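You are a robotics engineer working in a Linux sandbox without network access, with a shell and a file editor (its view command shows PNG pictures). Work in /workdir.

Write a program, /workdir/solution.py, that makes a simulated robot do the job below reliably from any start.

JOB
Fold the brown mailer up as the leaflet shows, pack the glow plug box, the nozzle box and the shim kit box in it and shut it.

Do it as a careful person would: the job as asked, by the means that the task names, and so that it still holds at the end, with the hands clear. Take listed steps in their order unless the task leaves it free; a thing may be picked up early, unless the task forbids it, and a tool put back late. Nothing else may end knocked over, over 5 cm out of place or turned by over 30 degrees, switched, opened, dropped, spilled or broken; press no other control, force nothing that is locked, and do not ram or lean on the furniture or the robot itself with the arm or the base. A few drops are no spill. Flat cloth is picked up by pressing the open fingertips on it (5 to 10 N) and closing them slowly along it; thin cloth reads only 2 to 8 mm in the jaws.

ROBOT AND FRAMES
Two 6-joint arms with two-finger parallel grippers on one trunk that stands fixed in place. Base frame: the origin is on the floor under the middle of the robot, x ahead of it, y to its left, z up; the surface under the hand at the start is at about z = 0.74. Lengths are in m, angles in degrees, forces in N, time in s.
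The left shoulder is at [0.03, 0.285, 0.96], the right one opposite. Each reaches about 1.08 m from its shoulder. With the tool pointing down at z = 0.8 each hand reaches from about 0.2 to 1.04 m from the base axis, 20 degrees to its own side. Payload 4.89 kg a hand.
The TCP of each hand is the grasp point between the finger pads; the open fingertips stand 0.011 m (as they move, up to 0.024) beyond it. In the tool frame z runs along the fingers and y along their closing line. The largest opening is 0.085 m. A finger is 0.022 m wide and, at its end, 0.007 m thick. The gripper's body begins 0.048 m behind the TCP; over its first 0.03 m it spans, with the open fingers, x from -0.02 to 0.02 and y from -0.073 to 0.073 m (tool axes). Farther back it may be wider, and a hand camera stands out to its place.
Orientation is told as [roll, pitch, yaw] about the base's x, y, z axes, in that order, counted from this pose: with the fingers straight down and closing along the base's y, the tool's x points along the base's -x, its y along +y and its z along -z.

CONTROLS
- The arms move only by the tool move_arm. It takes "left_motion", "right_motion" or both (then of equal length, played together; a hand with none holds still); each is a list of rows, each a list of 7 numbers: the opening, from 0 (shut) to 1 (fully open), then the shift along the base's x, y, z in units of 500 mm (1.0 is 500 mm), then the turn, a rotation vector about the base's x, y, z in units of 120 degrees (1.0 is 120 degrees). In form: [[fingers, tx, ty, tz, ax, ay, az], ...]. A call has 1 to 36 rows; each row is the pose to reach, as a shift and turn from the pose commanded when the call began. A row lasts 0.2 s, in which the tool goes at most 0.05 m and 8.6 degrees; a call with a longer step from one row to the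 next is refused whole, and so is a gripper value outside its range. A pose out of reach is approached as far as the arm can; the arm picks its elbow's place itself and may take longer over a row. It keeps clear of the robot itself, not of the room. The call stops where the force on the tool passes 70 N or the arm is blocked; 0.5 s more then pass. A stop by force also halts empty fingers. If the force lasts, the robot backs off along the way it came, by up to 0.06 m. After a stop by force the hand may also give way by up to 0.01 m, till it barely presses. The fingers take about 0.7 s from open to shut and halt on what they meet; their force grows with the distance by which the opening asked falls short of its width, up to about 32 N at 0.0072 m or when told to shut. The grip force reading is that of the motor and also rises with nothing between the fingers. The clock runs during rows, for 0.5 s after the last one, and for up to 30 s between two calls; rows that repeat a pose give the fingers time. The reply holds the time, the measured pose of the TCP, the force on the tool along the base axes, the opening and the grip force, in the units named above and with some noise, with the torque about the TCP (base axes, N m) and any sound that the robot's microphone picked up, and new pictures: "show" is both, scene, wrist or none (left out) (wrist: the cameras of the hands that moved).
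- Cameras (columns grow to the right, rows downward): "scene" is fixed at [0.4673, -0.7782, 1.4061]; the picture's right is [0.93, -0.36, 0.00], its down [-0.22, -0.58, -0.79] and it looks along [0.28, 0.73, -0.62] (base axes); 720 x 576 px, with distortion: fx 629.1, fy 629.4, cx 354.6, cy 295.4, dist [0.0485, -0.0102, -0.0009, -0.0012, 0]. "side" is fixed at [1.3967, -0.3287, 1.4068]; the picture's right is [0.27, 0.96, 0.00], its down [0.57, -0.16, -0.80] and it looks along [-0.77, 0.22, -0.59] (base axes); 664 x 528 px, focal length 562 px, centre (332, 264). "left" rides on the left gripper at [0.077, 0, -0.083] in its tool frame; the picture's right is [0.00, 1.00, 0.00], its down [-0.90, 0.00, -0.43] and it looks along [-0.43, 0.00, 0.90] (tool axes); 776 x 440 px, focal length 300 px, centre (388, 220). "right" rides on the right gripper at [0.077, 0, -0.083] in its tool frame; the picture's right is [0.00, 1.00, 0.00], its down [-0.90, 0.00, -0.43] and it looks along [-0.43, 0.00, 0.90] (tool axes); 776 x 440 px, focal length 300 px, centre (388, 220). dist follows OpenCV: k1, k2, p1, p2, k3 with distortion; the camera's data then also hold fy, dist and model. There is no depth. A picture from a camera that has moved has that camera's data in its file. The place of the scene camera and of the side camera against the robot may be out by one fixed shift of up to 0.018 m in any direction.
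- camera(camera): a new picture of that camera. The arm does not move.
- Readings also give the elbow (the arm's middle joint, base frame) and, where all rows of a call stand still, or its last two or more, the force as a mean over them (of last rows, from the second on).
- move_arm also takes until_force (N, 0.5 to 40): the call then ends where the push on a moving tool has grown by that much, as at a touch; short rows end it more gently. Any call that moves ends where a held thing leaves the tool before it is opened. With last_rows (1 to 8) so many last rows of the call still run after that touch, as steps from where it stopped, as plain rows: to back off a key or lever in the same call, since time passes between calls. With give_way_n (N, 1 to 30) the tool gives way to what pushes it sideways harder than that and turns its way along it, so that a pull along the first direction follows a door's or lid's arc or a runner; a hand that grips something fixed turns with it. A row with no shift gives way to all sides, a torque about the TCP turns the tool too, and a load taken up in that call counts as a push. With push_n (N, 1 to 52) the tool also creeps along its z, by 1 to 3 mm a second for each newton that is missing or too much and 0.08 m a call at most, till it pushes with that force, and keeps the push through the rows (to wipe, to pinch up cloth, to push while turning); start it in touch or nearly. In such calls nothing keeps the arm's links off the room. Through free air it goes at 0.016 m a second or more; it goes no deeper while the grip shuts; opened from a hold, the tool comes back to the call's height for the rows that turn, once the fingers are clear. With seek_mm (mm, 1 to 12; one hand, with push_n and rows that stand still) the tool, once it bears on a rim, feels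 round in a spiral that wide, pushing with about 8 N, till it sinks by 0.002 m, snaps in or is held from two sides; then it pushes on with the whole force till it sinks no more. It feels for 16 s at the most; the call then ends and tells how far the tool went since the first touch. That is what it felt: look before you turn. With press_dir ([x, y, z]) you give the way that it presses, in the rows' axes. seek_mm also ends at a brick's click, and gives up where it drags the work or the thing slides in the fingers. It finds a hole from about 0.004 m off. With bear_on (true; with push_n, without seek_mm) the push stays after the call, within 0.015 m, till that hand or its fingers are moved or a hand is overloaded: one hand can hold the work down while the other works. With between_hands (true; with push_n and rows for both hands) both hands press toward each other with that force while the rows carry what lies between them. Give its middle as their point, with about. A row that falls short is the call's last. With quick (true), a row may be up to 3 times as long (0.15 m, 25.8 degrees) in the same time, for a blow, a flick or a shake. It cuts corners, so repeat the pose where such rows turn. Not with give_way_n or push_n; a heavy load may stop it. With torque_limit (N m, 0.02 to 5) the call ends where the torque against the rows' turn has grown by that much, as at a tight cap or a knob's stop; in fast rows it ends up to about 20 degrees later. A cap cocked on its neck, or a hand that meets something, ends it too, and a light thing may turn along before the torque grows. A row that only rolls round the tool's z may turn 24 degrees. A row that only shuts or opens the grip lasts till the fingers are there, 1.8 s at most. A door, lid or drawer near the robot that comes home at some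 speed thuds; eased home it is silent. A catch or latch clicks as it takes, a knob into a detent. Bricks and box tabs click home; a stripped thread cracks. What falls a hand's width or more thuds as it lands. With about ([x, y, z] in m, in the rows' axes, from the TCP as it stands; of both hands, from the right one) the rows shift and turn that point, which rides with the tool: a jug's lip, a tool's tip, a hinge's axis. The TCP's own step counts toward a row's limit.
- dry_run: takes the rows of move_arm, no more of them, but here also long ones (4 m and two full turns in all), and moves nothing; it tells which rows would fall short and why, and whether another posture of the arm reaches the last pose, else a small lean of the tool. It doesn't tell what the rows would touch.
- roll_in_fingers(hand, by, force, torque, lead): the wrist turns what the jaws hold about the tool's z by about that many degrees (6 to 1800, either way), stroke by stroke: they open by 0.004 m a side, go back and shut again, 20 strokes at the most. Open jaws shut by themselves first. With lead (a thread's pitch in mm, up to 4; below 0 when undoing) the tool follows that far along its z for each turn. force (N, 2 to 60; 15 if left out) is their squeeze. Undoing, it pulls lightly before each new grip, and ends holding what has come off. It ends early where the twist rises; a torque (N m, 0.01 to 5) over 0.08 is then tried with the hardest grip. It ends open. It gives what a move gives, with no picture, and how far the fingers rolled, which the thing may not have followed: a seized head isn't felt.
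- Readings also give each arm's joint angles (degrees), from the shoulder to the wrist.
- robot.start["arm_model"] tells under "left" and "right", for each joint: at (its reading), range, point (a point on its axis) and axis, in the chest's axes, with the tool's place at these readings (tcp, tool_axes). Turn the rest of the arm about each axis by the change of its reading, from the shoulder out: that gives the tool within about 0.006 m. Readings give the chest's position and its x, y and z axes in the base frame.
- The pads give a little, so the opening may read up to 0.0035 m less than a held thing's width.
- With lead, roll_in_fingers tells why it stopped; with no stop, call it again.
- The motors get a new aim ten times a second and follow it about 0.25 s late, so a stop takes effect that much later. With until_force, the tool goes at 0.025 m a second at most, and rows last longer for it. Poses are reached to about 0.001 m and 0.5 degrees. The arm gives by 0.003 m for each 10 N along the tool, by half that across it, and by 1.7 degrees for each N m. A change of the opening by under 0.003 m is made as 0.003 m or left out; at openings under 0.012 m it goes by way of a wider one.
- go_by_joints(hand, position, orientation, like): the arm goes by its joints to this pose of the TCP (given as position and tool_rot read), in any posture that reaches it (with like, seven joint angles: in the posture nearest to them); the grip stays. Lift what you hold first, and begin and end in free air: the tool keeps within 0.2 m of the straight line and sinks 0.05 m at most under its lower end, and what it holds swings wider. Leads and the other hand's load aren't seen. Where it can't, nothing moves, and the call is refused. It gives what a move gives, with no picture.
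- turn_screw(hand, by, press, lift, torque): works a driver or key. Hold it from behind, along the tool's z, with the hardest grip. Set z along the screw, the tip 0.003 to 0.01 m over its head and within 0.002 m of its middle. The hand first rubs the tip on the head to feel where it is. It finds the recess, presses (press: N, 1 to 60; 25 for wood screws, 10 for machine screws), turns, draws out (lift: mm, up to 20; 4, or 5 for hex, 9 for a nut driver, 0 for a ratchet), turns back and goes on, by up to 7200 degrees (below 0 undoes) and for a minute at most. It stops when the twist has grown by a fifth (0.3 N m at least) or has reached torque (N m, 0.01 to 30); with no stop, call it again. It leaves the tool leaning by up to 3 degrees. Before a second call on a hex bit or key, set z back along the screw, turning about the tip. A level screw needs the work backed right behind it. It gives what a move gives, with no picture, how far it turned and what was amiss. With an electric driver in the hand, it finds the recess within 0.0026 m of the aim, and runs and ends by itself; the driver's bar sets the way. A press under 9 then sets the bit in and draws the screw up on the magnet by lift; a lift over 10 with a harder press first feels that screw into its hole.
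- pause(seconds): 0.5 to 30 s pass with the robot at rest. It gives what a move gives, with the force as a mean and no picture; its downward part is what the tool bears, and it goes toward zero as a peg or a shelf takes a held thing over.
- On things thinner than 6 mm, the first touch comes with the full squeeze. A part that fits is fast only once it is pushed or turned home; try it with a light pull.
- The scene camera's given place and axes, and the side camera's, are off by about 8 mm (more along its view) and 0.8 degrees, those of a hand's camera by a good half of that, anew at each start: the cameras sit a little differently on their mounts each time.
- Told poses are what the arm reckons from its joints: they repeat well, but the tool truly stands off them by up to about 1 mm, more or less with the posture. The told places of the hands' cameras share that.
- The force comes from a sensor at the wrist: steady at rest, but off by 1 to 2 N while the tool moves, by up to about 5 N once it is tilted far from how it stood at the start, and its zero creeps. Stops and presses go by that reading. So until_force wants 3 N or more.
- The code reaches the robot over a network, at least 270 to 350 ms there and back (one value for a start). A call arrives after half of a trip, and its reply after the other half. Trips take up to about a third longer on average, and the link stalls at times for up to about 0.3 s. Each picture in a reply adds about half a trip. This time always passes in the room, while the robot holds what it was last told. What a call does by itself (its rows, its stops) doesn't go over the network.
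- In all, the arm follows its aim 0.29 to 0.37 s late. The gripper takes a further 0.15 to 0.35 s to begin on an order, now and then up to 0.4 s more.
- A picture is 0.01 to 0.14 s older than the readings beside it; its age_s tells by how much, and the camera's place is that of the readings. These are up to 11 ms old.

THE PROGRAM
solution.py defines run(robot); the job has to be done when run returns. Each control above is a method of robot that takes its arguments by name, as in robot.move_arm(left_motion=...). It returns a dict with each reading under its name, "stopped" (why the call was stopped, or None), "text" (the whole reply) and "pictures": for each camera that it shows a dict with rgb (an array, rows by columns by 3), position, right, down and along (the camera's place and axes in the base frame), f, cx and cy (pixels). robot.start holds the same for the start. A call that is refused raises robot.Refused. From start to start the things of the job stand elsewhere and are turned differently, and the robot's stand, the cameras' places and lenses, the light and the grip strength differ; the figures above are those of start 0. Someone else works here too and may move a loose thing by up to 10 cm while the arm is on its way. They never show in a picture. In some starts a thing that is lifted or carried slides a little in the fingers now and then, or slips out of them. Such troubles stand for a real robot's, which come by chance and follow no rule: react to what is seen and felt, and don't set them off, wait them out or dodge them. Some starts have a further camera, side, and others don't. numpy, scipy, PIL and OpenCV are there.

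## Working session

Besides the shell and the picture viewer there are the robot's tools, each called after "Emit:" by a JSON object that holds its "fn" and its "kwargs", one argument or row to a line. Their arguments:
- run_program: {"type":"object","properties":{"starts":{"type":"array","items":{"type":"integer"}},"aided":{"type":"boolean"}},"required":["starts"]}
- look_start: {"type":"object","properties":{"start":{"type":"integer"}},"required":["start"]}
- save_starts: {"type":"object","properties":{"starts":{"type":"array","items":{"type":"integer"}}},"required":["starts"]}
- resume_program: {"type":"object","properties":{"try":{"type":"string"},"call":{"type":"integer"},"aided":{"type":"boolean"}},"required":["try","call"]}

Start 0 reads:
t: 0.0
left_position: [0.5984, 0.1638, 1.0389]
left_tool_rot: [0.0, -0.1, 0.0]
left_contact_force: [0.0, 0.0, 0.0]
left_moment: [0.0, 0.0, 0.0]
left_width: 0.0853
left_finger_force: 0.2
left_joint angles: [12.4, 13.5, 0.0, 90.1, 103.7, 90.0, 12.5]
left_elbow: [0.156, 0.3921, 1.3731]
right_position: [0.5256, -0.1949, 1.0688]
right_tool_rot: [0.0, 0.0, 0.0]
right_contact_force: [0.0, 0.0, 0.0]
right_moment: [0.0, 0.0, 0.0]
right_width: 0.0853
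right_finger_force: 0.1
right_joint angles: [10.8, 2.0, 0.0, 98.9, 100.9, 90.0, 10.8]
right_elbow: [0.073, -0.4098, 1.385]
chest position: [0.0001, 0.0001, 0.96]
chest axes: [[1.0, 0.0, 0.0], [0.0, 1.0, 0.0], [0.0, 0.0, 1.0]]
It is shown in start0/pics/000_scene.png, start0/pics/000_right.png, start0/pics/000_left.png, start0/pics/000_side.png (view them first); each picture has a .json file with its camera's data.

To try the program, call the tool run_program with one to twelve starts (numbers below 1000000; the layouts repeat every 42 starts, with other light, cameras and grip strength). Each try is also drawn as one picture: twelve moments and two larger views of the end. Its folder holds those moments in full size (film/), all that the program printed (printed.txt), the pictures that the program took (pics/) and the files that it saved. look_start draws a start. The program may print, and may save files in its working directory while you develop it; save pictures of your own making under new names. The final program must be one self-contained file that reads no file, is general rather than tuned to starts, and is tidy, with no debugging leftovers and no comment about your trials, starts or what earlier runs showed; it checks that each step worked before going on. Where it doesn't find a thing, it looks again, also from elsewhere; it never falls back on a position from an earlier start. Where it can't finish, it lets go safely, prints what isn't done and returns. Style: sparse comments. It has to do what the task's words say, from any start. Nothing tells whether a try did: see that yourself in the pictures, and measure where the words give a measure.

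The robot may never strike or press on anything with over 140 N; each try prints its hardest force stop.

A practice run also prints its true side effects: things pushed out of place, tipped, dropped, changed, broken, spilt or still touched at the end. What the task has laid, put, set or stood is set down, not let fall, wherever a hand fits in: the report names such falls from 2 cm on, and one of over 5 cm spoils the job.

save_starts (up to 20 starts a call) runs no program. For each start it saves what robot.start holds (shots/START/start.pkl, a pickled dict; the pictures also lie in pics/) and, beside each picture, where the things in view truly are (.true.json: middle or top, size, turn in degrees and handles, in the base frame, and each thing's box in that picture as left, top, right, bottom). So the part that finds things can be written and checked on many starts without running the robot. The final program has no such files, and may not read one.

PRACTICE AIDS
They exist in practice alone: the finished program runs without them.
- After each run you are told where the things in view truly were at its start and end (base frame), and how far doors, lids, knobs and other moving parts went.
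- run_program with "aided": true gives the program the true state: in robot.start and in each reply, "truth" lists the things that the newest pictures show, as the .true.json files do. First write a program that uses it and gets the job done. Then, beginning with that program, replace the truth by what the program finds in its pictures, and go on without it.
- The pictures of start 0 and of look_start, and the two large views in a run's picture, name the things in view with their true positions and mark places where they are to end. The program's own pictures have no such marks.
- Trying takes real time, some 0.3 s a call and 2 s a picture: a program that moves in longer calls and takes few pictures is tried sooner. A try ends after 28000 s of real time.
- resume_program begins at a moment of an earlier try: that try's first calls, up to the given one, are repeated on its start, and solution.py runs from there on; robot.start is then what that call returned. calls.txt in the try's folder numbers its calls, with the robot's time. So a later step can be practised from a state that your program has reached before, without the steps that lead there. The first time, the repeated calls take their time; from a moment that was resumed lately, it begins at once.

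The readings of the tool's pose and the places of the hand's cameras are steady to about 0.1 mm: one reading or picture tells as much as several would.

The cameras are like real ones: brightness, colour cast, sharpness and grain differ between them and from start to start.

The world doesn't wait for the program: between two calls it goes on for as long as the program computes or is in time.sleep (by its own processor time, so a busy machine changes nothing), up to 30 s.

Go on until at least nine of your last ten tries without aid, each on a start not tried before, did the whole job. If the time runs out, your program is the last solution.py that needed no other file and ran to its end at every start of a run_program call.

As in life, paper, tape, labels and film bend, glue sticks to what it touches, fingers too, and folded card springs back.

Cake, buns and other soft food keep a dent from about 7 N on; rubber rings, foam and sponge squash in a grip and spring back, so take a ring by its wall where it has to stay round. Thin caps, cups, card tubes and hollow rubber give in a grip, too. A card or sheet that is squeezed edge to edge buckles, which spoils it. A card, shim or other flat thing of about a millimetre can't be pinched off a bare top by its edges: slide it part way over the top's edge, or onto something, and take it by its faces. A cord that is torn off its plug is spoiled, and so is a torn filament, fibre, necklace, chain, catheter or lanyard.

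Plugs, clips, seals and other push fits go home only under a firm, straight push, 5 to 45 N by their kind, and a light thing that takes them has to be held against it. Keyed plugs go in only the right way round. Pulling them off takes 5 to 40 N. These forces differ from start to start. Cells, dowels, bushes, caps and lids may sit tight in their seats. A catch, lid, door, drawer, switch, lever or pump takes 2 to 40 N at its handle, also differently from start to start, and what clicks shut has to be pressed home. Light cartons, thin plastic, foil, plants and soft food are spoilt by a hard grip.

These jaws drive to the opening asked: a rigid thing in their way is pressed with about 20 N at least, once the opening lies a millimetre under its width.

```bash
cd /workdir; ls -laR . | head -60; cat start0/pics/*.json; nproc; free -g; python3 -c "import cv2, scipy, numpy; print(cv2.__version__, scipy.__version__, numpy.__version__)"; pip list 2>/dev/null
```

```text
.:
total 16
drwxr-xr-x  4 agent agent 4096 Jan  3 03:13 .
drwxr-xr-x 22 root  root  4096 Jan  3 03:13 ..
drwxr-xr-x  2 agent agent 4096 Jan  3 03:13 pics
drwxr-xr-x  3 agent agent 4096 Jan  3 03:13 start0

./pics:
total 8
drwxr-xr-x 2 agent agent 4096 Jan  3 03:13 .
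drwxr-xr-x 4 agent agent 4096 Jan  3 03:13 ..

./start0:
total 12
drwxr-xr-x 3 agent agent 4096 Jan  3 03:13 .
drwxr-xr-x 4 agent agent 4096 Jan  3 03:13 ..
drwxr-xr-x 2 agent agent 4096 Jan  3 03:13 pics

./start0/pics:
total 2008
drwxr-xr-x 2 agent agent   4096 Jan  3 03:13 .
drwxr-xr-x 3 agent agent   4096 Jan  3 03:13 ..
-rw-r--r-- 1 agent agent    196 Jan  1  1970 000_left.json
-rw-r--r-- 1 agent agent 505301 Jan  1  1970 000_left.png
-rw-r--r-- 1 agent agent    194 Jan  1  1970 000_right.json
-rw-r--r-- 1 agent agent 410310 Jan  1  1970 000_right.png
-rw-r--r-- 1 agent agent    278 Jan  1  1970 000_scene.json
-rw-r--r-- 1 agent agent 597895 Jan  1  1970 000_scene.png
-rw-r--r-- 1 agent agent    198 Jan  1  1970 000_side.json
-rw-r--r-- 1 agent agent 511671 Jan  1  1970 000_side.png
{"position": [0.5207, 0.1634, 1.1211], "right": [-0.0017, 1.0, -0.0003], "down": [0.9018, 0.0016, 0.4322], "along": [0.4322, 0.0004, -0.9018], "f": 300.1, "cx": 388.0, "cy": 220.0, "age_s": 0.032}{"position": [0.4484, -0.1954, 1.1516], "right": [-0.001, 1.0, 0.001], "down": [0.9022, 0.0005, 0.4311], "along": [0.4311, 0.0013, -0.9022], "f": 300.1, "cx": 388.0, "cy": 220.0, "age_s": 0.049}{"position": [0.4673, -0.7782, 1.4061], "right": [0.9323, -0.3616, 0.0], "down": [-0.2234, -0.576, -0.7864], "along": [0.2843, 0.7331, -0.6178], "f": 629.1, "cx": 354.6, "cy": 295.4, "fy": 629.4, "dist": [0.0485, -0.0102, -0.0009, -0.0012, 0], "model": "radial", "age_s": 0.066}{"position": [1.3967, -0.3287, 1.4068], "right": [0.2705, 0.9627, 0.0], "down": [0.5717, -0.1606, -0.8046], "along": [-0.7746, 0.2177, -0.5938], "f": 562.0, "cx": 332.0, "cy": 264.0, "age_s": 0.123}2
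               total        used        free      shared  buff/cache   available
Mem:               3           0           3           0           0           3
Swap:              0           0           0
4.12.0 1.16.1 2.3.5
```

View /workdir/start0/pics/000_scene.png

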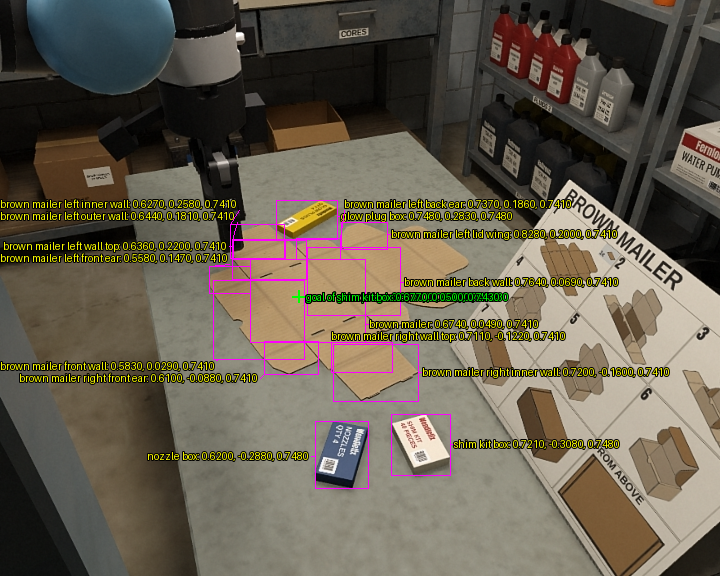

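View /workdir/start0/pics/000_right.png

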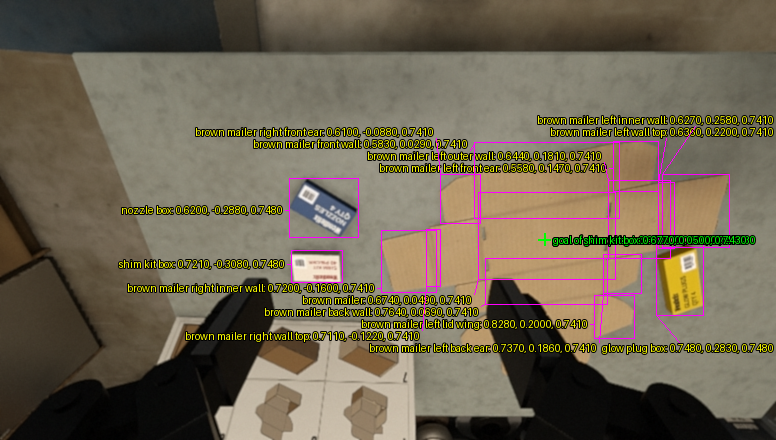

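View /workdir/start0/pics/000_left.png

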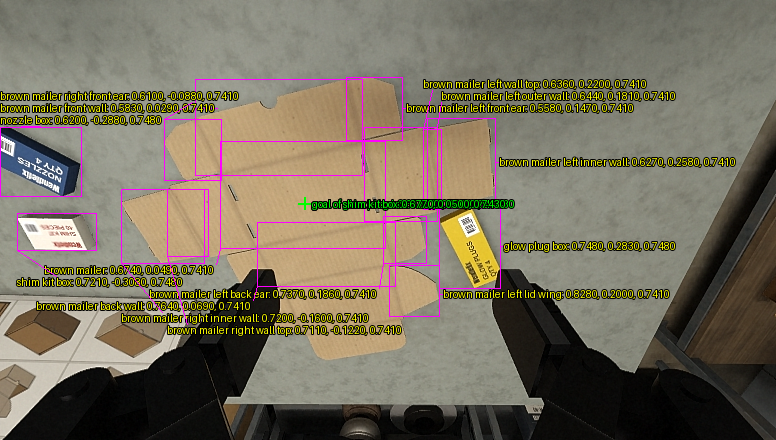

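View /workdir/start0/pics/000_side.png

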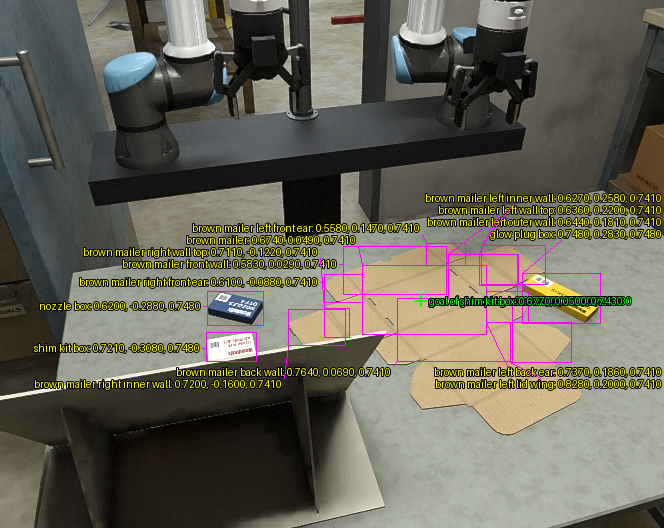

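Emit:
{"fn": "save_starts", "kwargs": {
  "starts": [0,1,2,3,4,5,6,7,8,9,10,11,12,13,14,15,16,17,18,19]
}}

```text
shots/0: start.pkl, pics/000_scene.true.json, pics/000_right.true.json, pics/000_left.true.json, pics/000_side.true.json
shots/1: start.pkl, pics/000_scene.true.json, pics/000_right.true.json, pics/000_left.true.json, pics/000_side.true.json
shots/2: start.pkl, pics/000_scene.true.json, pics/000_right.true.json, pics/000_left.true.json, pics/000_side.true.json
shots/3: start.pkl, pics/000_scene.true.json, pics/000_right.true.json, pics/000_left.true.json, pics/000_side.true.json
shots/4: start.pkl, pics/000_scene.true.json, pics/000_right.true.json, pics/000_left.true.json, pics/000_side.true.json
shots/5: start.pkl, pics/000_scene.true.json, pics/000_right.true.json, pics/000_left.true.json, pics/000_side.true.json
shots/6: start.pkl, pics/000_scene.true.json, pics/000_right.true.json, pics/000_left.true.json, pics/000_side.true.json
shots/7: start.pkl, pics/000_scene.true.json, pics/000_right.true.json, pics/000_left.true.json, pics/000_side.true.json
shots/8: start.pkl, pics/000_scene.true.json, pics/000_right.true.json, pics/000_left.true.json, pics/000_side.true.json
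shots/9: start.pkl, pics/000_scene.true.json, pics/000_right.true.json, pics/000_left.true.json, pics/000_side.true.json
shots/10: start.pkl, pics/000_scene.true.json, pics/000_right.true.json, pics/000_left.true.json, pics/000_side.true.json
shots/11: start.pkl, pics/000_scene.true.json, pics/000_right.true.json, pics/000_left.true.json, pics/000_side.true.json
shots/12: start.pkl, pics/000_scene.true.json, pics/000_right.true.json, pics/000_left.true.json, pics/000_side.true.json
shots/13: start.pkl, pics/000_scene.true.json, pics/000_right.true.json, pics/000_left.true.json, pics/000_side.true.json
shots/14: start.pkl, pics/000_scene.true.json, pics/000_right.true.json, pics/000_left.true.json, pics/000_side.true.json
shots/15: start.pkl, pics/000_scene.true.json, pics/000_right.true.json, pics/000_left.true.json, pics/000_side.true.json
shots/16: start.pkl, pics/000_scene.true.json, pics/000_right.true.json, pics/000_left.true.json, pics/000_side.true.json
shots/17: start.pkl, pics/000_scene.true.json, pics/000_right.true.json, pics/000_left.true.json, pics/000_side.true.json
shots/18: start.pkl, pics/000_scene.true.json, pics/000_right.true.json, pics/000_left.true.json, pics/000_side.true.json
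shots/19: start.pkl, pics/000_scene.true.json, pics/000_right.true.json, pics/000_left.true.json, pics/000_side.true.json
```

```bash
cd /workdir; ls shots/0 shots/0/pics; python3 -c "
import json
for c in ['scene','left','right','side']:
    d=json.load(open(f'shots/0/pics/000_{c}.true.json'))
    print(c, type(d))
    for x in (d if isinstance(d,list) else d.items()): print('  ',x)
" | cut -c1-400; python3 -c "
import pickle
d=pickle.load(open('shots/0/start.pkl','rb'))
for k,v in d.items():
    if k!='pictures': print(k,':',v)
"
```

```text
shots/0:
pics
start.pkl

shots/0/pics:
000_left.json
000_left.png
000_left.true.json
000_right.json
000_right.png
000_right.true.json
000_scene.json
000_scene.png
000_scene.true.json
000_side.json
000_side.png
000_side.true.json
scene <class 'dict'>
   ('time_s', 0.0)
   ('things', [{'name': 'brown mailer', 'centre': [0.674, 0.049, 0.741], 'size': [0.196, 0.113, 0.003], 'yaw': -77.0, 'tilt': 0, 'foot_top_z': [0.74, 0.743], 'box': [250, 259, 365, 342]}, {'name': 'glow plug box', 'centre': [0.748, 0.283, 0.748], 'size': [0.125, 0.046, 0.016], 'yaw': -152.0, 'tilt': 0, 'foot_top_z': [0.74, 0.756], 'box': [276, 200, 337, 239]}, {'name': 'brown mailer inside', 'top'
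left <class 'dict'>
   ('time_s', 0.0)
   ('things', [{'name': 'brown mailer', 'centre': [0.674, 0.049, 0.741], 'size': [0.196, 0.113, 0.003], 'yaw': -77.0, 'tilt': 0, 'foot_top_z': [0.74, 0.743], 'box': [220, 141, 385, 248]}, {'name': 'glow plug box', 'centre': [0.748, 0.283, 0.748], 'size': [0.125, 0.046, 0.016], 'yaw': -152.0, 'tilt': 0, 'foot_top_z': [0.74, 0.756], 'box': [439, 205, 500, 288]}, {'name': 'brown mailer inside', 'top'
right <class 'dict'>
   ('time_s', 0.0)
   ('things', [{'name': 'brown mailer', 'centre': [0.674, 0.049, 0.741], 'size': [0.196, 0.113, 0.003], 'yaw': -77.0, 'tilt': 0, 'foot_top_z': [0.74, 0.743], 'box': [478, 192, 615, 279]}, {'name': 'glow plug box', 'centre': [0.748, 0.283, 0.748], 'size': [0.125, 0.046, 0.016], 'yaw': -152.0, 'tilt': 0, 'foot_top_z': [0.74, 0.756], 'box': [656, 244, 703, 315]}, {'name': 'brown mailer inside', 'top'
side <class 'dict'>
   ('time_s', 0.0)
   ('things', [{'name': 'brown mailer', 'centre': [0.674, 0.049, 0.741], 'size': [0.196, 0.113, 0.003], 'yaw': -77.0, 'tilt': 0, 'foot_top_z': [0.74, 0.743], 'box': [362, 265, 486, 334]}, {'name': 'glow plug box', 'centre': [0.748, 0.283, 0.748], 'size': [0.125, 0.046, 0.016], 'yaw': -152.0, 'tilt': 0, 'foot_top_z': [0.74, 0.756], 'box': [522, 273, 600, 323]}, {'name': 'brown mailer inside', 'top'
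stopped : None
text : t: 0.0
left_position: [0.5984, 0.1638, 1.0389]
left_tool_rot: [0.0, -0.1, 0.0]
left_contact_force: [0.0, 0.0, 0.0]
left_moment: [0.0, 0.0, 0.0]
left_width: 0.0853
left_finger_force: 0.2
left_joint angles: [12.4, 13.5, 0.0, 90.1, 103.7, 90.0, 12.5]
left_elbow: [0.156, 0.3921, 1.3731]
right_position: [0.5256, -0.1949, 1.0688]
right_tool_rot: [0.0, 0.0, 0.0]
right_contact_force: [0.0, 0.0, 0.0]
right_moment: [0.0, 0.0, 0.0]
right_width: 0.0853
right_finger_force: 0.1
right_joint angles: [10.8, 2.0, 0.0, 98.9, 100.9, 90.0, 10.8]
right_elbow: [0.073, -0.4098, 1.385]
chest position: [0.0001, 0.0001, 0.96]
chest axes: [[1.0, 0.0, 0.0], [0.0, 1.0, 0.0], [0.0, 0.0, 1.0]]
t : 0.0
left_position : [0.5984, 0.1638, 1.0389]
left_tool_rot : [0.0, -0.1, 0.0]
left_contact_force : [0.0, 0.0, 0.0]
left_moment : [0.0, 0.0, 0.0]
left_width : 0.0853
left_finger_force : 0.2
left_joint angles : [12.4, 13.5, 0.0, 90.1, 103.7, 90.0, 12.5]
left_elbow : [0.156, 0.3921, 1.3731]
right_position : [0.5256, -0.1949, 1.0688]
right_tool_rot : [0.0, 0.0, 0.0]
right_contact_force : [0.0, 0.0, 0.0]
right_moment : [0.0, 0.0, 0.0]
right_width : 0.0853
right_finger_force : 0.1
right_joint angles : [10.8, 2.0, 0.0, 98.9, 100.9, 90.0, 10.8]
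right_elbow : [0.073, -0.4098, 1.385]
chest position : [0.0001, 0.0001, 0.96]
chest axes : [[1.0, 0.0, 0.0], [0.0, 1.0, 0.0], [0.0, 0.0, 1.0]]
arm_model : {'left': {'at': [12.44, 13.54, 0.0, 90.09, 103.72, 89.99, 12.48], 'range': [[-170.0, 170.0], [-95.0, 112.0], [0.0, 0.0], [2.0, 164.0], [-66.0, 273.0], [-170.0, 170.0], [-175.0, 175.0]], 'point': [[0.06, 0.42, 0.0], [0.0303, 0.2852, 0.0], [0.0303, 0.2852, 0.0], [0.1557, 0.3917, 0.4132], [0.5277, 0.3096, 0.3208], [0.5003, 0.1856, 0.3208], [0.5981, 0.164, 0.2209]], 'axis': [[0.0, 0.0, -1.0], [0.2155, 0.9765, 0.0], [0.0, 0.0, 0.0], [0.2155, 0.9765, 0.0], [-0.2155, -0.9765, 0.0], [0.9765, -0.2155, 0.0015], [-0.0014, 0.0005, 1.0]], 'slides': [False, False, False, False, False, False, False], 'tcp': [0.5983, 0.1639, 0.0789], 'tool_axes': [[-1.0, -0.0007, -0.0014], [-0.0007, 1.0, -0.0005], [0.0014, -0.0005, -1.0]]}, 'right': {'at': [10.79, 1.95, 0.0, 98.89, 100.86, 89.96, 10.77], 'range': [[-170.0, 170.0], [-95.0, 112.0], [0.0, 0.0], [2.0, 164.0], [-66.0, 273.0], [-170.0, 170.0], [-175.0, 175.0]], 'point': [[0.06, -0.42, 0.0], [0.0342, -0.2844, 0.0], [0.0342, -0.2844, 0.0], [0.0729, -0.4104, 0.4248], [0.4511, -0.3384, 0.351], [0.4273, -0.2136, 0.351], [0.5256, -0.1948, 0.251]], 'axis': [[0.0, 0.0, 1.0], [-0.1871, 0.9823, 0.0], [0.0, 0.0, 0.0], [-0.1871, 0.9823, 0.0], [0.1871, -0.9823, 0.0], [-0.9823, -0.1871, -0.0002], [0.0001, 0.0008, -1.0]], 'slides': [False, False, False, False, False, False, False], 'tcp': [0.5256, -0.1947, 0.109], 'tool_axes': [[-1.0, -0.0002, -0.0001], [-0.0002, 1.0, 0.0008], [0.0001, 0.0008, -1.0]]}}
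```

Emit:
{"fn": "save_starts", "kwargs": {
  "starts": [20,21,22,23,24,25,26,27,28,29,30,31]
}}

```text
shots/20: start.pkl, pics/000_scene.true.json, pics/000_right.true.json, pics/000_left.true.json, pics/000_side.true.json
shots/21: start.pkl, pics/000_scene.true.json, pics/000_right.true.json, pics/000_left.true.json, pics/000_side.true.json
shots/22: start.pkl, pics/000_scene.true.json, pics/000_right.true.json, pics/000_left.true.json, pics/000_side.true.json
shots/23: start.pkl, pics/000_scene.true.json, pics/000_right.true.json, pics/000_left.true.json, pics/000_side.true.json
shots/24: start.pkl, pics/000_scene.true.json, pics/000_right.true.json, pics/000_left.true.json, pics/000_side.true.json
shots/25: start.pkl, pics/000_scene.true.json, pics/000_right.true.json, pics/000_left.true.json, pics/000_side.true.json
shots/26: start.pkl, pics/000_scene.true.json, pics/000_right.true.json, pics/000_left.true.json, pics/000_side.true.json
shots/27: start.pkl, pics/000_scene.true.json, pics/000_right.true.json, pics/000_left.true.json, pics/000_side.true.json
shots/28: start.pkl, pics/000_scene.true.json, pics/000_right.true.json, pics/000_left.true.json, pics/000_side.true.json
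shots/29: start.pkl, pics/000_scene.true.json, pics/000_right.true.json, pics/000_left.true.json, pics/000_side.true.json
shots/30: start.pkl, pics/000_scene.true.json, pics/000_right.true.json, pics/000_left.true.json, pics/000_side.true.json
shots/31: start.pkl, pics/000_scene.true.json, pics/000_right.true.json, pics/000_left.true.json, pics/000_side.true.json
```

```bash
cd /workdir; python3 -c "
import json
seen={}
for c in ['scene','left','right','side']:
    d=json.load(open(f'shots/0/pics/000_{c}.true.json'))
    print(d.keys())
    for x in d['things']: seen[x['name']]=x
for k,x in seen.items(): print(x)
"; python3 -c "
import json
for s in range(32):
    seen={}
    for c in ['scene','left','right','side']:
        d=json.load(open(f'shots/{s}/pics/000_{c}.true.json'))
        for x in d['things']: seen[x['name']]=x
    print(s, len(seen))
    for k,x in seen.items():
        if not k.startswith('brown mailer ') : print('    ',k,x.get('centre'),x.get('size'),x.get('yaw'))
" | head -120
```

```text
dict_keys(['time_s', 'things'])
dict_keys(['time_s', 'things'])
dict_keys(['time_s', 'things'])
dict_keys(['time_s', 'things'])
{'name': 'brown mailer', 'centre': [0.674, 0.049, 0.741], 'size': [0.196, 0.113, 0.003], 'yaw': -77.0, 'tilt': 0, 'foot_top_z': [0.74, 0.743], 'box': [362, 265, 486, 334]}
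{'name': 'glow plug box', 'centre': [0.748, 0.283, 0.748], 'size': [0.125, 0.046, 0.016], 'yaw': -152.0, 'tilt': 0, 'foot_top_z': [0.74, 0.756], 'box': [522, 273, 600, 323]}
{'name': 'brown mailer inside', 'top': [0.677, 0.05, 0.743], 'size': [0.152, 0.086], 'yaw': -77.0}
{'name': 'nozzle box', 'centre': [0.62, -0.288, 0.748], 'size': [0.085, 0.048, 0.017], 'yaw': -124.0, 'tilt': 0, 'foot_top_z': [0.74, 0.757], 'box': [207, 291, 263, 325]}
{'name': 'shim kit box', 'centre': [0.721, -0.308, 0.748], 'size': [0.075, 0.05, 0.016], 'yaw': -91.0, 'tilt': 0, 'foot_top_z': [0.74, 0.756], 'box': [206, 332, 256, 361]}
{'name': 'brown mailer left front ear', 'centre': [0.558, 0.147, 0.741], 'handles': [[0.558, 0.166, 0.741]], 'moves': 'turns', 'axis': [0.98, 0.22, 0.0], 'pivot': [0.561, 0.121, 0.741], 'now': -0.0, 'shut_open': [90.0, 0.0], 'box': [426, 243, 465, 265]}
{'name': 'brown mailer left outer wall', 'centre': [0.644, 0.181, 0.741], 'moves': 'turns', 'axis': [0.98, 0.22, 0.0], 'pivot': [0.652, 0.145, 0.741], 'now': -0.0, 'shut_open': [90.0, 0.0], 'box': [448, 254, 517, 298]}
{'name': 'brown mailer left wall top', 'centre': [0.636, 0.22, 0.741], 'moves': 'turns', 'axis': [0.98, 0.22, 0.0], 'pivot': [0.636, 0.216, 0.741], 'now': 0.0, 'shut_open': [90.0, 0.0], 'box': [479, 254, 518, 285]}
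{'name': 'brown mailer left inner wall', 'centre': [0.627, 0.258, 0.741], 'handles': [[0.621, 0.286, 0.741]], 'moves': 'turns', 'axis': [0.98, 0.22, 0.0], 'pivot': [0.635, 0.223, 0.741], 'now': 0.0, 'shut_open': [90.0, 0.0], 'box': [481, 245, 545, 284]}
{'name': 'brown mailer front wall', 'centre': [0.583, 0.029, 0.741], 'moves': 'turns', 'axis': [-0.22, 0.98, 0.0], 'pivot': [0.618, 0.037, 0.741], 'now': -0.0, 'shut_open': [90.0, 0.0], 'box': [343, 246, 446, 294]}
{'name': 'brown mailer left back ear', 'centre': [0.737, 0.186, 0.741], 'handles': [[0.729, 0.204, 0.741]], 'moves': 'turns', 'axis': [0.98, 0.22, 0.0], 'pivot': [0.745, 0.162, 0.741], 'now': 0.0, 'shut_open': [90.0, 0.0], 'box': [486, 291, 528, 322]}
{'name': 'brown mailer back wall', 'centre': [0.764, 0.069, 0.741], 'moves': 'turns', 'axis': [0.22, -0.98, 0.0], 'pivot': [0.729, 0.061, 0.741], 'now': -0.0, 'shut_open': [90.0, 0.0], 'box': [397, 298, 512, 361]}
{'name': 'brown mailer right front ear', 'centre': [0.61, -0.088, 0.741], 'handles': [[0.618, -0.106, 0.741]], 'moves': 'turns', 'axis': [-0.98, -0.22, 0.0], 'pivot': [0.603, -0.064, 0.741], 'now': -0.0, 'shut_open': [90.0, 0.0], 'box': [324, 274, 362, 302]}
{'name': 'brown mailer left lid wing', 'centre': [0.828, 0.2, 0.741], 'handles': [[0.832, 0.231, 0.741]], 'moves': 'turns', 'axis': [0.98, 0.22, 0.0], 'pivot': [0.833, 0.174, 0.741], 'now': 0.0, 'shut_open': [90.0, 0.0], 'box': [510, 322, 571, 362]}
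{'name': 'brown mailer right inner wall', 'centre': [0.72, -0.16, 0.741], 'handles': [[0.726, -0.188, 0.741]], 'moves': 'turns', 'axis': [-0.98, -0.22, 0.0], 'pivot': [0.712, -0.125, 0.741], 'now': 0.0, 'shut_open': [90.0, 0.0], 'box': [288, 309, 345, 345]}
{'name': 'brown mailer right wall top', 'centre': [0.711, -0.122, 0.741], 'moves': 'turns', 'axis': [-0.98, -0.22, 0.0], 'pivot': [0.711, -0.118, 0.741], 'now': 0.0, 'shut_open': [90.0, 0.0], 'box': [324, 308, 349, 337]}
0 16
     brown mailer [0.674, 0.049, 0.741] [0.196, 0.113, 0.003] -77.0
     glow plug box [0.748, 0.283, 0.748] [0.125, 0.046, 0.016] -152.0
     nozzle box [0.62, -0.288, 0.748] [0.085, 0.048, 0.017] -124.0
     shim kit box [0.721, -0.308, 0.748] [0.075, 0.05, 0.016] -91.0
1 16
     brown mailer [0.641, 0.029, 0.741] [0.196, 0.113, 0.003] -103.0
     glow plug box [0.725, 0.349, 0.748] [0.125, 0.046, 0.016] -8.0
     nozzle box [0.701, -0.375, 0.748] [0.085, 0.048, 0.017] -156.0
     shim kit box [0.72, -0.28, 0.748] [0.075, 0.05, 0.016] -165.0
2 16
     brown mailer [0.675, -0.012, 0.741] [0.196, 0.113, 0.003] -89.0
     glow plug box [0.867, 0.306, 0.748] [0.125, 0.046, 0.016] -140.0
     nozzle box [0.775, -0.348, 0.748] [0.085, 0.048, 0.017] -82.0
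     shim kit box [0.614, -0.314, 0.748] [0.075, 0.05, 0.016] 80.0
3 16
     brown mailer [0.586, -0.039, 0.741] [0.196, 0.113, 0.003] -71.0
     glow plug box [0.792, 0.392, 0.748] [0.125, 0.046, 0.016] -66.0
     nozzle box [0.701, -0.332, 0.748] [0.085, 0.048, 0.017] -131.0
     shim kit box [0.782, -0.207, 0.748] [0.075, 0.05, 0.016] 47.0
4 16
     brown mailer [0.747, 0.098, 0.741] [0.196, 0.113, 0.003] -121.0
     glow plug box [0.611, 0.378, 0.748] [0.125, 0.046, 0.016] -130.0
     nozzle box [0.533, -0.193, 0.748] [0.085, 0.048, 0.017] -58.0
     shim kit box [0.734, -0.351, 0.748] [0.075, 0.05, 0.016] -131.0
5 16
     brown mailer [0.655, 0.027, 0.741] [0.196, 0.113, 0.003] 116.0
     glow plug box [0.891, 0.236, 0.748] [0.125, 0.046, 0.016] 35.0
     nozzle box [0.672, -0.505, 0.748] [0.085, 0.048, 0.017] -141.0
     shim kit box [0.737, -0.291, 0.748] [0.075, 0.05, 0.016] -16.0
6 16
     brown mailer [0.733, 0.137, 0.741] [0.196, 0.113, 0.003] -119.0
     glow plug box [0.756, 0.417, 0.748] [0.125, 0.046, 0.016] -146.0
     nozzle box [0.655, -0.178, 0.748] [0.085, 0.048, 0.017] -105.0
     shim kit box [0.748, -0.328, 0.748] [0.075, 0.05, 0.016] -141.0
7 16
     brown mailer [0.562, 0.006, 0.741] [0.196, 0.113, 0.003] -123.0
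     glow plug box [0.766, 0.34, 0.748] [0.125, 0.046, 0.016] -21.0
     nozzle box [0.627, -0.298, 0.748] [0.085, 0.048, 0.017] 106.0
     shim kit box [0.765, -0.316, 0.748] [0.075, 0.05, 0.016] 3.0
8 16
     brown mailer [0.699, 0.032, 0.741] [0.196, 0.113, 0.003] -74.0
     glow plug box [0.789, 0.302, 0.748] [0.125, 0.046, 0.016] -158.0
     nozzle box [0.735, -0.378, 0.748] [0.085, 0.048, 0.017] 162.0
     shim kit box [0.885, -0.179, 0.748] [0.075, 0.05, 0.016] -63.0
9 16
     brown mailer [0.646, 0.132, 0.741] [0.196, 0.113, 0.003] 178.0
     glow plug box [0.693, 0.331, 0.748] [0.125, 0.046, 0.016] 130.0
     nozzle box [0.583, -0.372, 0.748] [0.085, 0.048, 0.017] -171.0
     shim kit box [0.736, -0.298, 0.748] [0.075, 0.05, 0.016] -85.0
10 16
     brown mailer [0.618, 0.0, 0.741] [0.196, 0.113, 0.003] -83.0
     glow plug box [0.819, 0.292, 0.748] [0.125, 0.046, 0.016] -86.0
     nozzle box [0.82, -0.201, 0.748] [0.085, 0.048, 0.017] 106.0
     shim kit box [0.736, -0.372, 0.748] [0.075, 0.05, 0.016] -32.0
11 16
     brown mailer [0.712, -0.018, 0.741] [0.196, 0.113, 0.003] -89.0
     glow plug box [0.669, 0.315, 0.748] [0.125, 0.046, 0.016] -140.0
     nozzle box [0.558, -0.335, 0.748] [0.085, 0.048, 0.017] 156.0
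     shim kit box [0.688, -0.354, 0.748] [0.075, 0.05, 0.016] 60.0
     leaflet [0.953, -0.388, 0.873] [0.42, 0.193, 0.265] -75.0
12 16
     brown mailer [0.649, -0.044, 0.741] [0.196, 0.113, 0.003] -88.0
     glow plug box [0.747, 0.344, 0.748] [0.125, 0.046, 0.016] 23.0
     nozzle box [0.593, -0.392, 0.748] [0.085, 0.048, 0.017] 18.0
     shim kit box [0.77, -0.251, 0.748] [0.075, 0.05, 0.016] -59.0
13 16
     brown mailer [0.647, -0.085, 0.741] [0.196, 0.113, 0.003] -113.0
     glow plug box [0.936, 0.127, 0.748] [0.125, 0.046, 0.016] -137.0
     nozzle box [0.812, -0.338, 0.748] [0.085, 0.048, 0.017] -156.0
     shim kit box [0.651, -0.45, 0.748] [0.075, 0.05, 0.016] -1.0
14 16
     brown mailer [0.658, 0.006, 0.741] [0.196, 0.113, 0.003] -92.0
     glow plug box [0.649, 0.386, 0.748] [0.125, 0.046, 0.016] -176.0
     nozzle box [0.699, -0.395, 0.748] [0.085, 0.048, 0.017] -180.0
     shim kit box [0.536, -0.321, 0.748] [0.075, 0.05, 0.016] 25.0
     leaflet [0.982, -0.351, 0.873] [0.42, 0.193, 0.265] -93.0
15 16
     brown mailer [0.673, 0.001, 0.741] [0.196, 0.113, 0.003] -95.0
     glow plug box [0.736, 0.341, 0.748] [0.125, 0.046, 0.016] -161.0
     nozzle box [0.847, -0.2, 0.748] [0.085, 0.048, 0.017] -5.0
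     shim kit box [0.756, -0.334, 0.748] [0.075, 0.05, 0.016] -169.0
16 16
     brown mailer [0.579, 0.057, 0.741] [0.196, 0.113, 0.003] -65.0
     glow plug box [0.719, 0.313, 0.748] [0.125, 0.046, 0.016] 152.0
     nozzle box [0.494, -0.3, 0.748] [0.085, 0.048, 0.017] -30.0
     shim kit box [0.636, -0.254, 0.748] [0.075, 0.05, 0.016] 54.0
17 16
     brown mailer [0.719, -0.03, 0.741] [0.196, 0.113, 0.003] 4.0
     glow plug box [0.6, 0.312, 0.748] [0.125, 0.046, 0.016] -102.0
     nozzle box [0.594, -0.364, 0.748] [0.085, 0.048, 0.017] 64.0
     shim kit box [0.745, -0.239, 0.748] [0.075, 0.05, 0.016] 53.0
     leaflet [0.986, -0.339, 0.873] [0.42, 0.193, 0.265] -96.0
18 16
     brown mailer [0.572, 0.03, 0.741] [0.196, 0.113, 0.003] -66.0
     glow plug box [0.83, 0.423, 0.748] [0.125, 0.046, 0.016] 133.0
     nozzle box [0.543, -0.244, 0.748] [0.085, 0.048, 0.017] -44.0
     shim kit box [0.559, -0.399, 0.748] [0.075, 0.05, 0.016] -52.0
     leaflet [0.929, -0.359, 0.873] [0.42, 0.193, 0.265] -83.0
19 16
     brown mailer [0.57, -0.003, 0.741] [0.196, 0.113, 0.003] -121.0
     glow plug box [0.832, 0.318, 0.748] [0.125, 0.046, 0.016] -127.0
     nozzle box [0.601, -0.333, 0.748] [0.085, 0.048, 0.017] 147.0
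     shim kit box [0.744, -0.325, 0.748] [0.075, 0.05, 0.016] 47.0
     leaflet [0.953, -0.37, 0.873] [0.42, 0.193, 0.265] -91.0
20 16
     brown mailer [0.783, 0.11, 0.741] [0.196, 0.113, 0.003] 175.0
     glow plug box [0.671, 0.315, 0.748] [0.125, 0.046, 0.016] 85.0
     nozzle box [0.747, -0.343, 0.748] [0.085, 0.048, 0.017] 53.0
     shim kit box [0.557, -0.235, 0.748] [0.075, 0.05, 0.016] 107.0
21 16
     brown mailer [0.587, -0.062, 0.741] [0.196, 0.113, 0.003] -107.0
     glow plug box [0.703, 0.274, 0.748] [0.125, 0.046, 0.016] -49.0
     nozzle box [0.652, -0.412, 0.748] [0.085, 0.048, 0.017] 131.0
     shim kit box [0.811, -0.323, 0.748] [0.075, 0.05, 0.016] 168.0
22 16
     brown mailer [0.541, -0.016, 0.741] [0.196, 0.113, 0.003] -79.0
     glow plug box [0.852, 0.254, 0.748] [0.125, 0.046, 0.016] 66.0
     nozzle box [0.494, -0.295, 0.748] [0.085, 0.048, 0.017] 7.0
     shim kit box [0.705, -0.195, 0.748] [0.075, 0.05, 0.016] -158.0Exception ignored on flushing sys.stdout:
BrokenPipeError: [Errno 32] Broken pipe
```

View /workdir/shots/0/pics/000_scene.png

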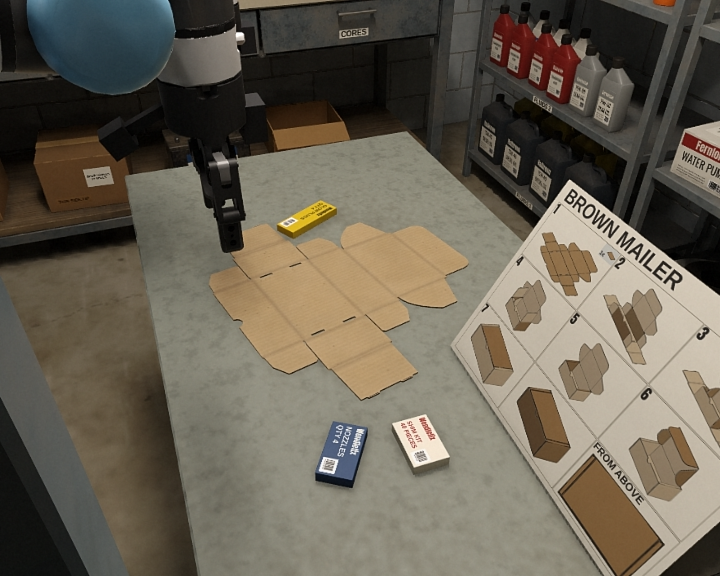

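View /workdir/shots/0/pics/000_left.png

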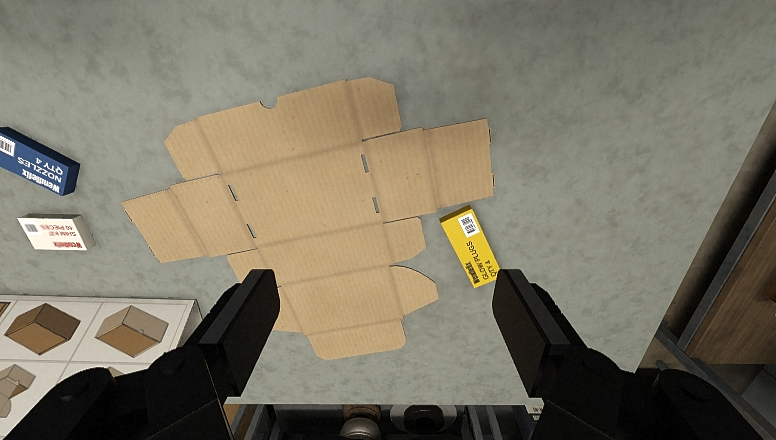

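Emit:
{"fn": "save_starts", "kwargs": {
  "starts": [32,33,34,35,36,37,38,39,40,41,42,43,44,45]
}}

```text
shots/32: start.pkl, pics/000_scene.true.json, pics/000_right.true.json, pics/000_left.true.json, pics/000_side.true.json
shots/33: start.pkl, pics/000_scene.true.json, pics/000_right.true.json, pics/000_left.true.json, pics/000_side.true.json
shots/34: start.pkl, pics/000_scene.true.json, pics/000_right.true.json, pics/000_left.true.json, pics/000_side.true.json
shots/35: start.pkl, pics/000_scene.true.json, pics/000_right.true.json, pics/000_left.true.json, pics/000_side.true.json
shots/36: start.pkl, pics/000_scene.true.json, pics/000_right.true.json, pics/000_left.true.json, pics/000_side.true.json
shots/37: start.pkl, pics/000_scene.true.json, pics/000_right.true.json, pics/000_left.true.json, pics/000_side.true.json
shots/38: start.pkl, pics/000_scene.true.json, pics/000_right.true.json, pics/000_left.true.json, pics/000_side.true.json
shots/39: start.pkl, pics/000_scene.true.json, pics/000_right.true.json, pics/000_left.true.json, pics/000_side.true.json
shots/40: start.pkl, pics/000_scene.true.json, pics/000_right.true.json, pics/000_left.true.json, pics/000_side.true.json
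shots/41: start.pkl, pics/000_scene.true.json, pics/000_right.true.json, pics/000_left.true.json, pics/000_side.true.json
shots/42: start.pkl, pics/000_scene.true.json, pics/000_right.true.json, pics/000_left.true.json, pics/000_side.true.json
shots/43: start.pkl, pics/000_scene.true.json, pics/000_right.true.json, pics/000_left.true.json, pics/000_side.true.json
shots/44: start.pkl, pics/000_scene.true.json, pics/000_right.true.json, pics/000_left.true.json, pics/000_side.true.json
shots/45: start.pkl, pics/000_scene.true.json, pics/000_right.true.json, pics/000_left.true.json, pics/000_side.true.json
```

```bash
cd /workdir; python3 -c "
import json,os,pickle
for s in range(46):
    seen={}
    cams=[c for c in ['scene','left','right','side'] if os.path.exists(f'shots/{s}/pics/000_{c}.true.json')]
    for c in cams:
        d=json.load(open(f'shots/{s}/pics/000_{c}.true.json'))
        for x in d['things']: seen[x['name']]=x
    f=lambda n: ('%.2f %.2f %4d'%(seen[n]['centre'][0],seen[n]['centre'][1],seen[n]['yaw'])) if n in seen else '-'
    print(s, len(cams), '|', f('brown mailer'),'|',f('glow plug box'),'|',f('nozzle box'),'|',f('shim kit box'),'|',f('leaflet'), seen['brown mailer']['size'], seen['brown mailer']['centre'][2])
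"
python3 -c "
from PIL import Image
W=360;H=288
for k in range(2):
  im=Image.new('RGB',(W*5,H*4))
  for i in range(20):
    s=k*20+i
    im.paste(Image.open(f'shots/{s}/pics/000_scene.png').resize((W,H)),((i%5)*W,(i//5)*H))
  im.save(f'pics/m{k}.png')
"
```

```text
0 4 | 0.67 0.05  -77 | 0.75 0.28 -152 | 0.62 -0.29 -124 | 0.72 -0.31  -91 | - [0.196, 0.113, 0.003] 0.741
1 4 | 0.64 0.03 -103 | 0.72 0.35   -8 | 0.70 -0.38 -156 | 0.72 -0.28 -165 | - [0.196, 0.113, 0.003] 0.741
2 4 | 0.68 -0.01  -89 | 0.87 0.31 -140 | 0.78 -0.35  -82 | 0.61 -0.31   80 | - [0.196, 0.113, 0.003] 0.741
3 4 | 0.59 -0.04  -71 | 0.79 0.39  -66 | 0.70 -0.33 -131 | 0.78 -0.21   47 | - [0.196, 0.113, 0.003] 0.741
4 4 | 0.75 0.10 -121 | 0.61 0.38 -130 | 0.53 -0.19  -58 | 0.73 -0.35 -131 | - [0.196, 0.113, 0.003] 0.741
5 4 | 0.66 0.03  116 | 0.89 0.24   35 | 0.67 -0.51 -141 | 0.74 -0.29  -16 | - [0.196, 0.113, 0.003] 0.741
6 4 | 0.73 0.14 -119 | 0.76 0.42 -146 | 0.66 -0.18 -105 | 0.75 -0.33 -141 | - [0.196, 0.113, 0.003] 0.741
7 4 | 0.56 0.01 -123 | 0.77 0.34  -21 | 0.63 -0.30  106 | 0.77 -0.32    3 | - [0.196, 0.113, 0.003] 0.741
8 4 | 0.70 0.03  -74 | 0.79 0.30 -158 | 0.73 -0.38  162 | 0.89 -0.18  -63 | - [0.196, 0.113, 0.003] 0.741
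9 4 | 0.65 0.13  178 | 0.69 0.33  130 | 0.58 -0.37 -171 | 0.74 -0.30  -85 | - [0.196, 0.113, 0.003] 0.741
10 4 | 0.62 0.00  -83 | 0.82 0.29  -86 | 0.82 -0.20  106 | 0.74 -0.37  -32 | - [0.196, 0.113, 0.003] 0.741
11 4 | 0.71 -0.02  -89 | 0.67 0.32 -140 | 0.56 -0.34  156 | 0.69 -0.35   60 | 0.95 -0.39  -75 [0.196, 0.113, 0.003] 0.741
12 4 | 0.65 -0.04  -88 | 0.75 0.34   23 | 0.59 -0.39   18 | 0.77 -0.25  -59 | - [0.196, 0.113, 0.003] 0.741
13 4 | 0.65 -0.09 -113 | 0.94 0.13 -137 | 0.81 -0.34 -156 | 0.65 -0.45   -1 | - [0.196, 0.113, 0.003] 0.741
14 4 | 0.66 0.01  -92 | 0.65 0.39 -176 | 0.70 -0.40 -180 | 0.54 -0.32   25 | 0.98 -0.35  -93 [0.196, 0.113, 0.003] 0.741
15 4 | 0.67 0.00  -95 | 0.74 0.34 -161 | 0.85 -0.20   -5 | 0.76 -0.33 -169 | - [0.196, 0.113, 0.003] 0.741
16 4 | 0.58 0.06  -65 | 0.72 0.31  152 | 0.49 -0.30  -30 | 0.64 -0.25   54 | - [0.196, 0.113, 0.003] 0.741
17 4 | 0.72 -0.03    4 | 0.60 0.31 -102 | 0.59 -0.36   64 | 0.74 -0.24   53 | 0.99 -0.34  -96 [0.196, 0.113, 0.003] 0.741
18 4 | 0.57 0.03  -66 | 0.83 0.42  133 | 0.54 -0.24  -44 | 0.56 -0.40  -52 | 0.93 -0.36  -83 [0.196, 0.113, 0.003] 0.741
19 4 | 0.57 -0.00 -121 | 0.83 0.32 -127 | 0.60 -0.33  147 | 0.74 -0.33   47 | 0.95 -0.37  -91 [0.196, 0.113, 0.003] 0.741
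20 4 | 0.78 0.11  175 | 0.67 0.32   85 | 0.75 -0.34   53 | 0.56 -0.23  107 | - [0.196, 0.113, 0.003] 0.741
21 4 | 0.59 -0.06 -107 | 0.70 0.27  -49 | 0.65 -0.41  131 | 0.81 -0.32  168 | - [0.196, 0.113, 0.003] 0.741
22 4 | 0.54 -0.02  -79 | 0.85 0.25   66 | 0.49 -0.29    7 | 0.70 -0.20 -158 | - [0.196, 0.113, 0.003] 0.741
23 4 | 0.67 -0.11   39 | 0.64 0.28   93 | 0.70 -0.50  -74 | 0.77 -0.33  144 | - [0.196, 0.113, 0.003] 0.741
24 4 | 0.72 -0.04  -95 | 0.88 0.25   90 | 0.61 -0.45 -140 | 0.86 -0.31   70 | - [0.196, 0.113, 0.003] 0.741
25 4 | 0.78 0.03   96 | 0.80 0.39   23 | 0.57 -0.30  -82 | 0.81 -0.30  178 | - [0.196, 0.113, 0.003] 0.741
26 4 | 0.58 0.00 -122 | 0.69 0.34   43 | 0.50 -0.41   73 | 0.69 -0.30 -126 | - [0.196, 0.113, 0.003] 0.741
27 4 | 0.77 -0.07   98 | 0.67 0.24 -179 | 0.64 -0.47   45 | 0.49 -0.33 -147 | - [0.196, 0.113, 0.003] 0.741
28 4 | 0.65 -0.01  -54 | 0.79 0.33  120 | 0.62 -0.35   43 | 0.77 -0.38  117 | - [0.196, 0.113, 0.003] 0.741
29 4 | 0.60 0.01  -68 | 0.76 0.36  158 | 0.55 -0.33 -134 | 0.72 -0.34 -152 | 0.97 -0.32  -91 [0.196, 0.113, 0.003] 0.741
30 4 | 0.76 0.03  -17 | 0.79 0.44   42 | 0.66 -0.28  105 | 0.82 -0.23    8 | - [0.196, 0.113, 0.003] 0.741
31 4 | 0.54 -0.02  -82 | 0.80 0.20 -166 | 0.58 -0.37   69 | 0.70 -0.30  -46 | - [0.196, 0.113, 0.003] 0.741
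32 4 | 0.57 -0.07  -40 | 0.54 0.32 -156 | 0.66 -0.39  155 | 0.78 -0.34   52 | - [0.196, 0.113, 0.003] 0.741
33 4 | 0.61 0.07 -100 | 0.84 0.26   75 | 0.68 -0.28  -68 | 0.62 -0.40  158 | 0.98 -0.36  -94 [0.196, 0.113, 0.003] 0.741
34 4 | 0.53 -0.05  -76 | 0.77 0.24 -126 | 0.54 -0.41  -93 | 0.70 -0.38   51 | - [0.196, 0.113, 0.003] 0.741
35 4 | 0.73 0.02  -89 | 0.73 0.38   59 | 0.64 -0.33  176 | 0.80 -0.33  179 | - [0.196, 0.113, 0.003] 0.741
36 4 | 0.74 0.10  120 | 0.62 0.39 -138 | 0.59 -0.36 -107 | 0.73 -0.39 -132 | - [0.196, 0.113, 0.003] 0.741
37 4 | 0.62 0.02  -65 | 0.65 0.40  124 | 0.67 -0.43  176 | 0.59 -0.32  145 | - [0.196, 0.113, 0.003] 0.741
38 4 | 0.58 -0.00  -65 | 0.82 0.23 -173 | 0.51 -0.31  -53 | 0.72 -0.32   89 | - [0.196, 0.113, 0.003] 0.741
39 4 | 0.62 -0.11 -105 | 0.92 0.27  145 | 0.59 -0.42  -26 | 0.72 -0.42  119 | - [0.196, 0.113, 0.003] 0.741
40 4 | 0.75 0.02  164 | 0.74 0.33 -178 | 0.58 -0.29  177 | 0.81 -0.30   27 | - [0.196, 0.113, 0.003] 0.741
41 4 | 0.67 -0.04  -12 | 0.58 0.32  153 | 0.65 -0.53   67 | 0.58 -0.34 -114 | - [0.196, 0.113, 0.003] 0.741
42 4 | 0.67 0.05  -77 | 0.75 0.28 -152 | 0.62 -0.29 -124 | 0.72 -0.31  -91 | - [0.196, 0.113, 0.003] 0.741
43 4 | 0.64 0.03 -103 | 0.72 0.35   -8 | 0.70 -0.38 -156 | 0.72 -0.28 -165 | - [0.196, 0.113, 0.003] 0.741
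44 4 | 0.68 -0.01  -89 | 0.87 0.31 -140 | 0.78 -0.35  -82 | 0.61 -0.31   80 | - [0.196, 0.113, 0.003] 0.741
45 4 | 0.59 -0.04  -71 | 0.79 0.39  -66 | 0.70 -0.33 -131 | 0.78 -0.21   47 | 0.99 -0.33  -88 [0.196, 0.113, 0.003] 0.741
```

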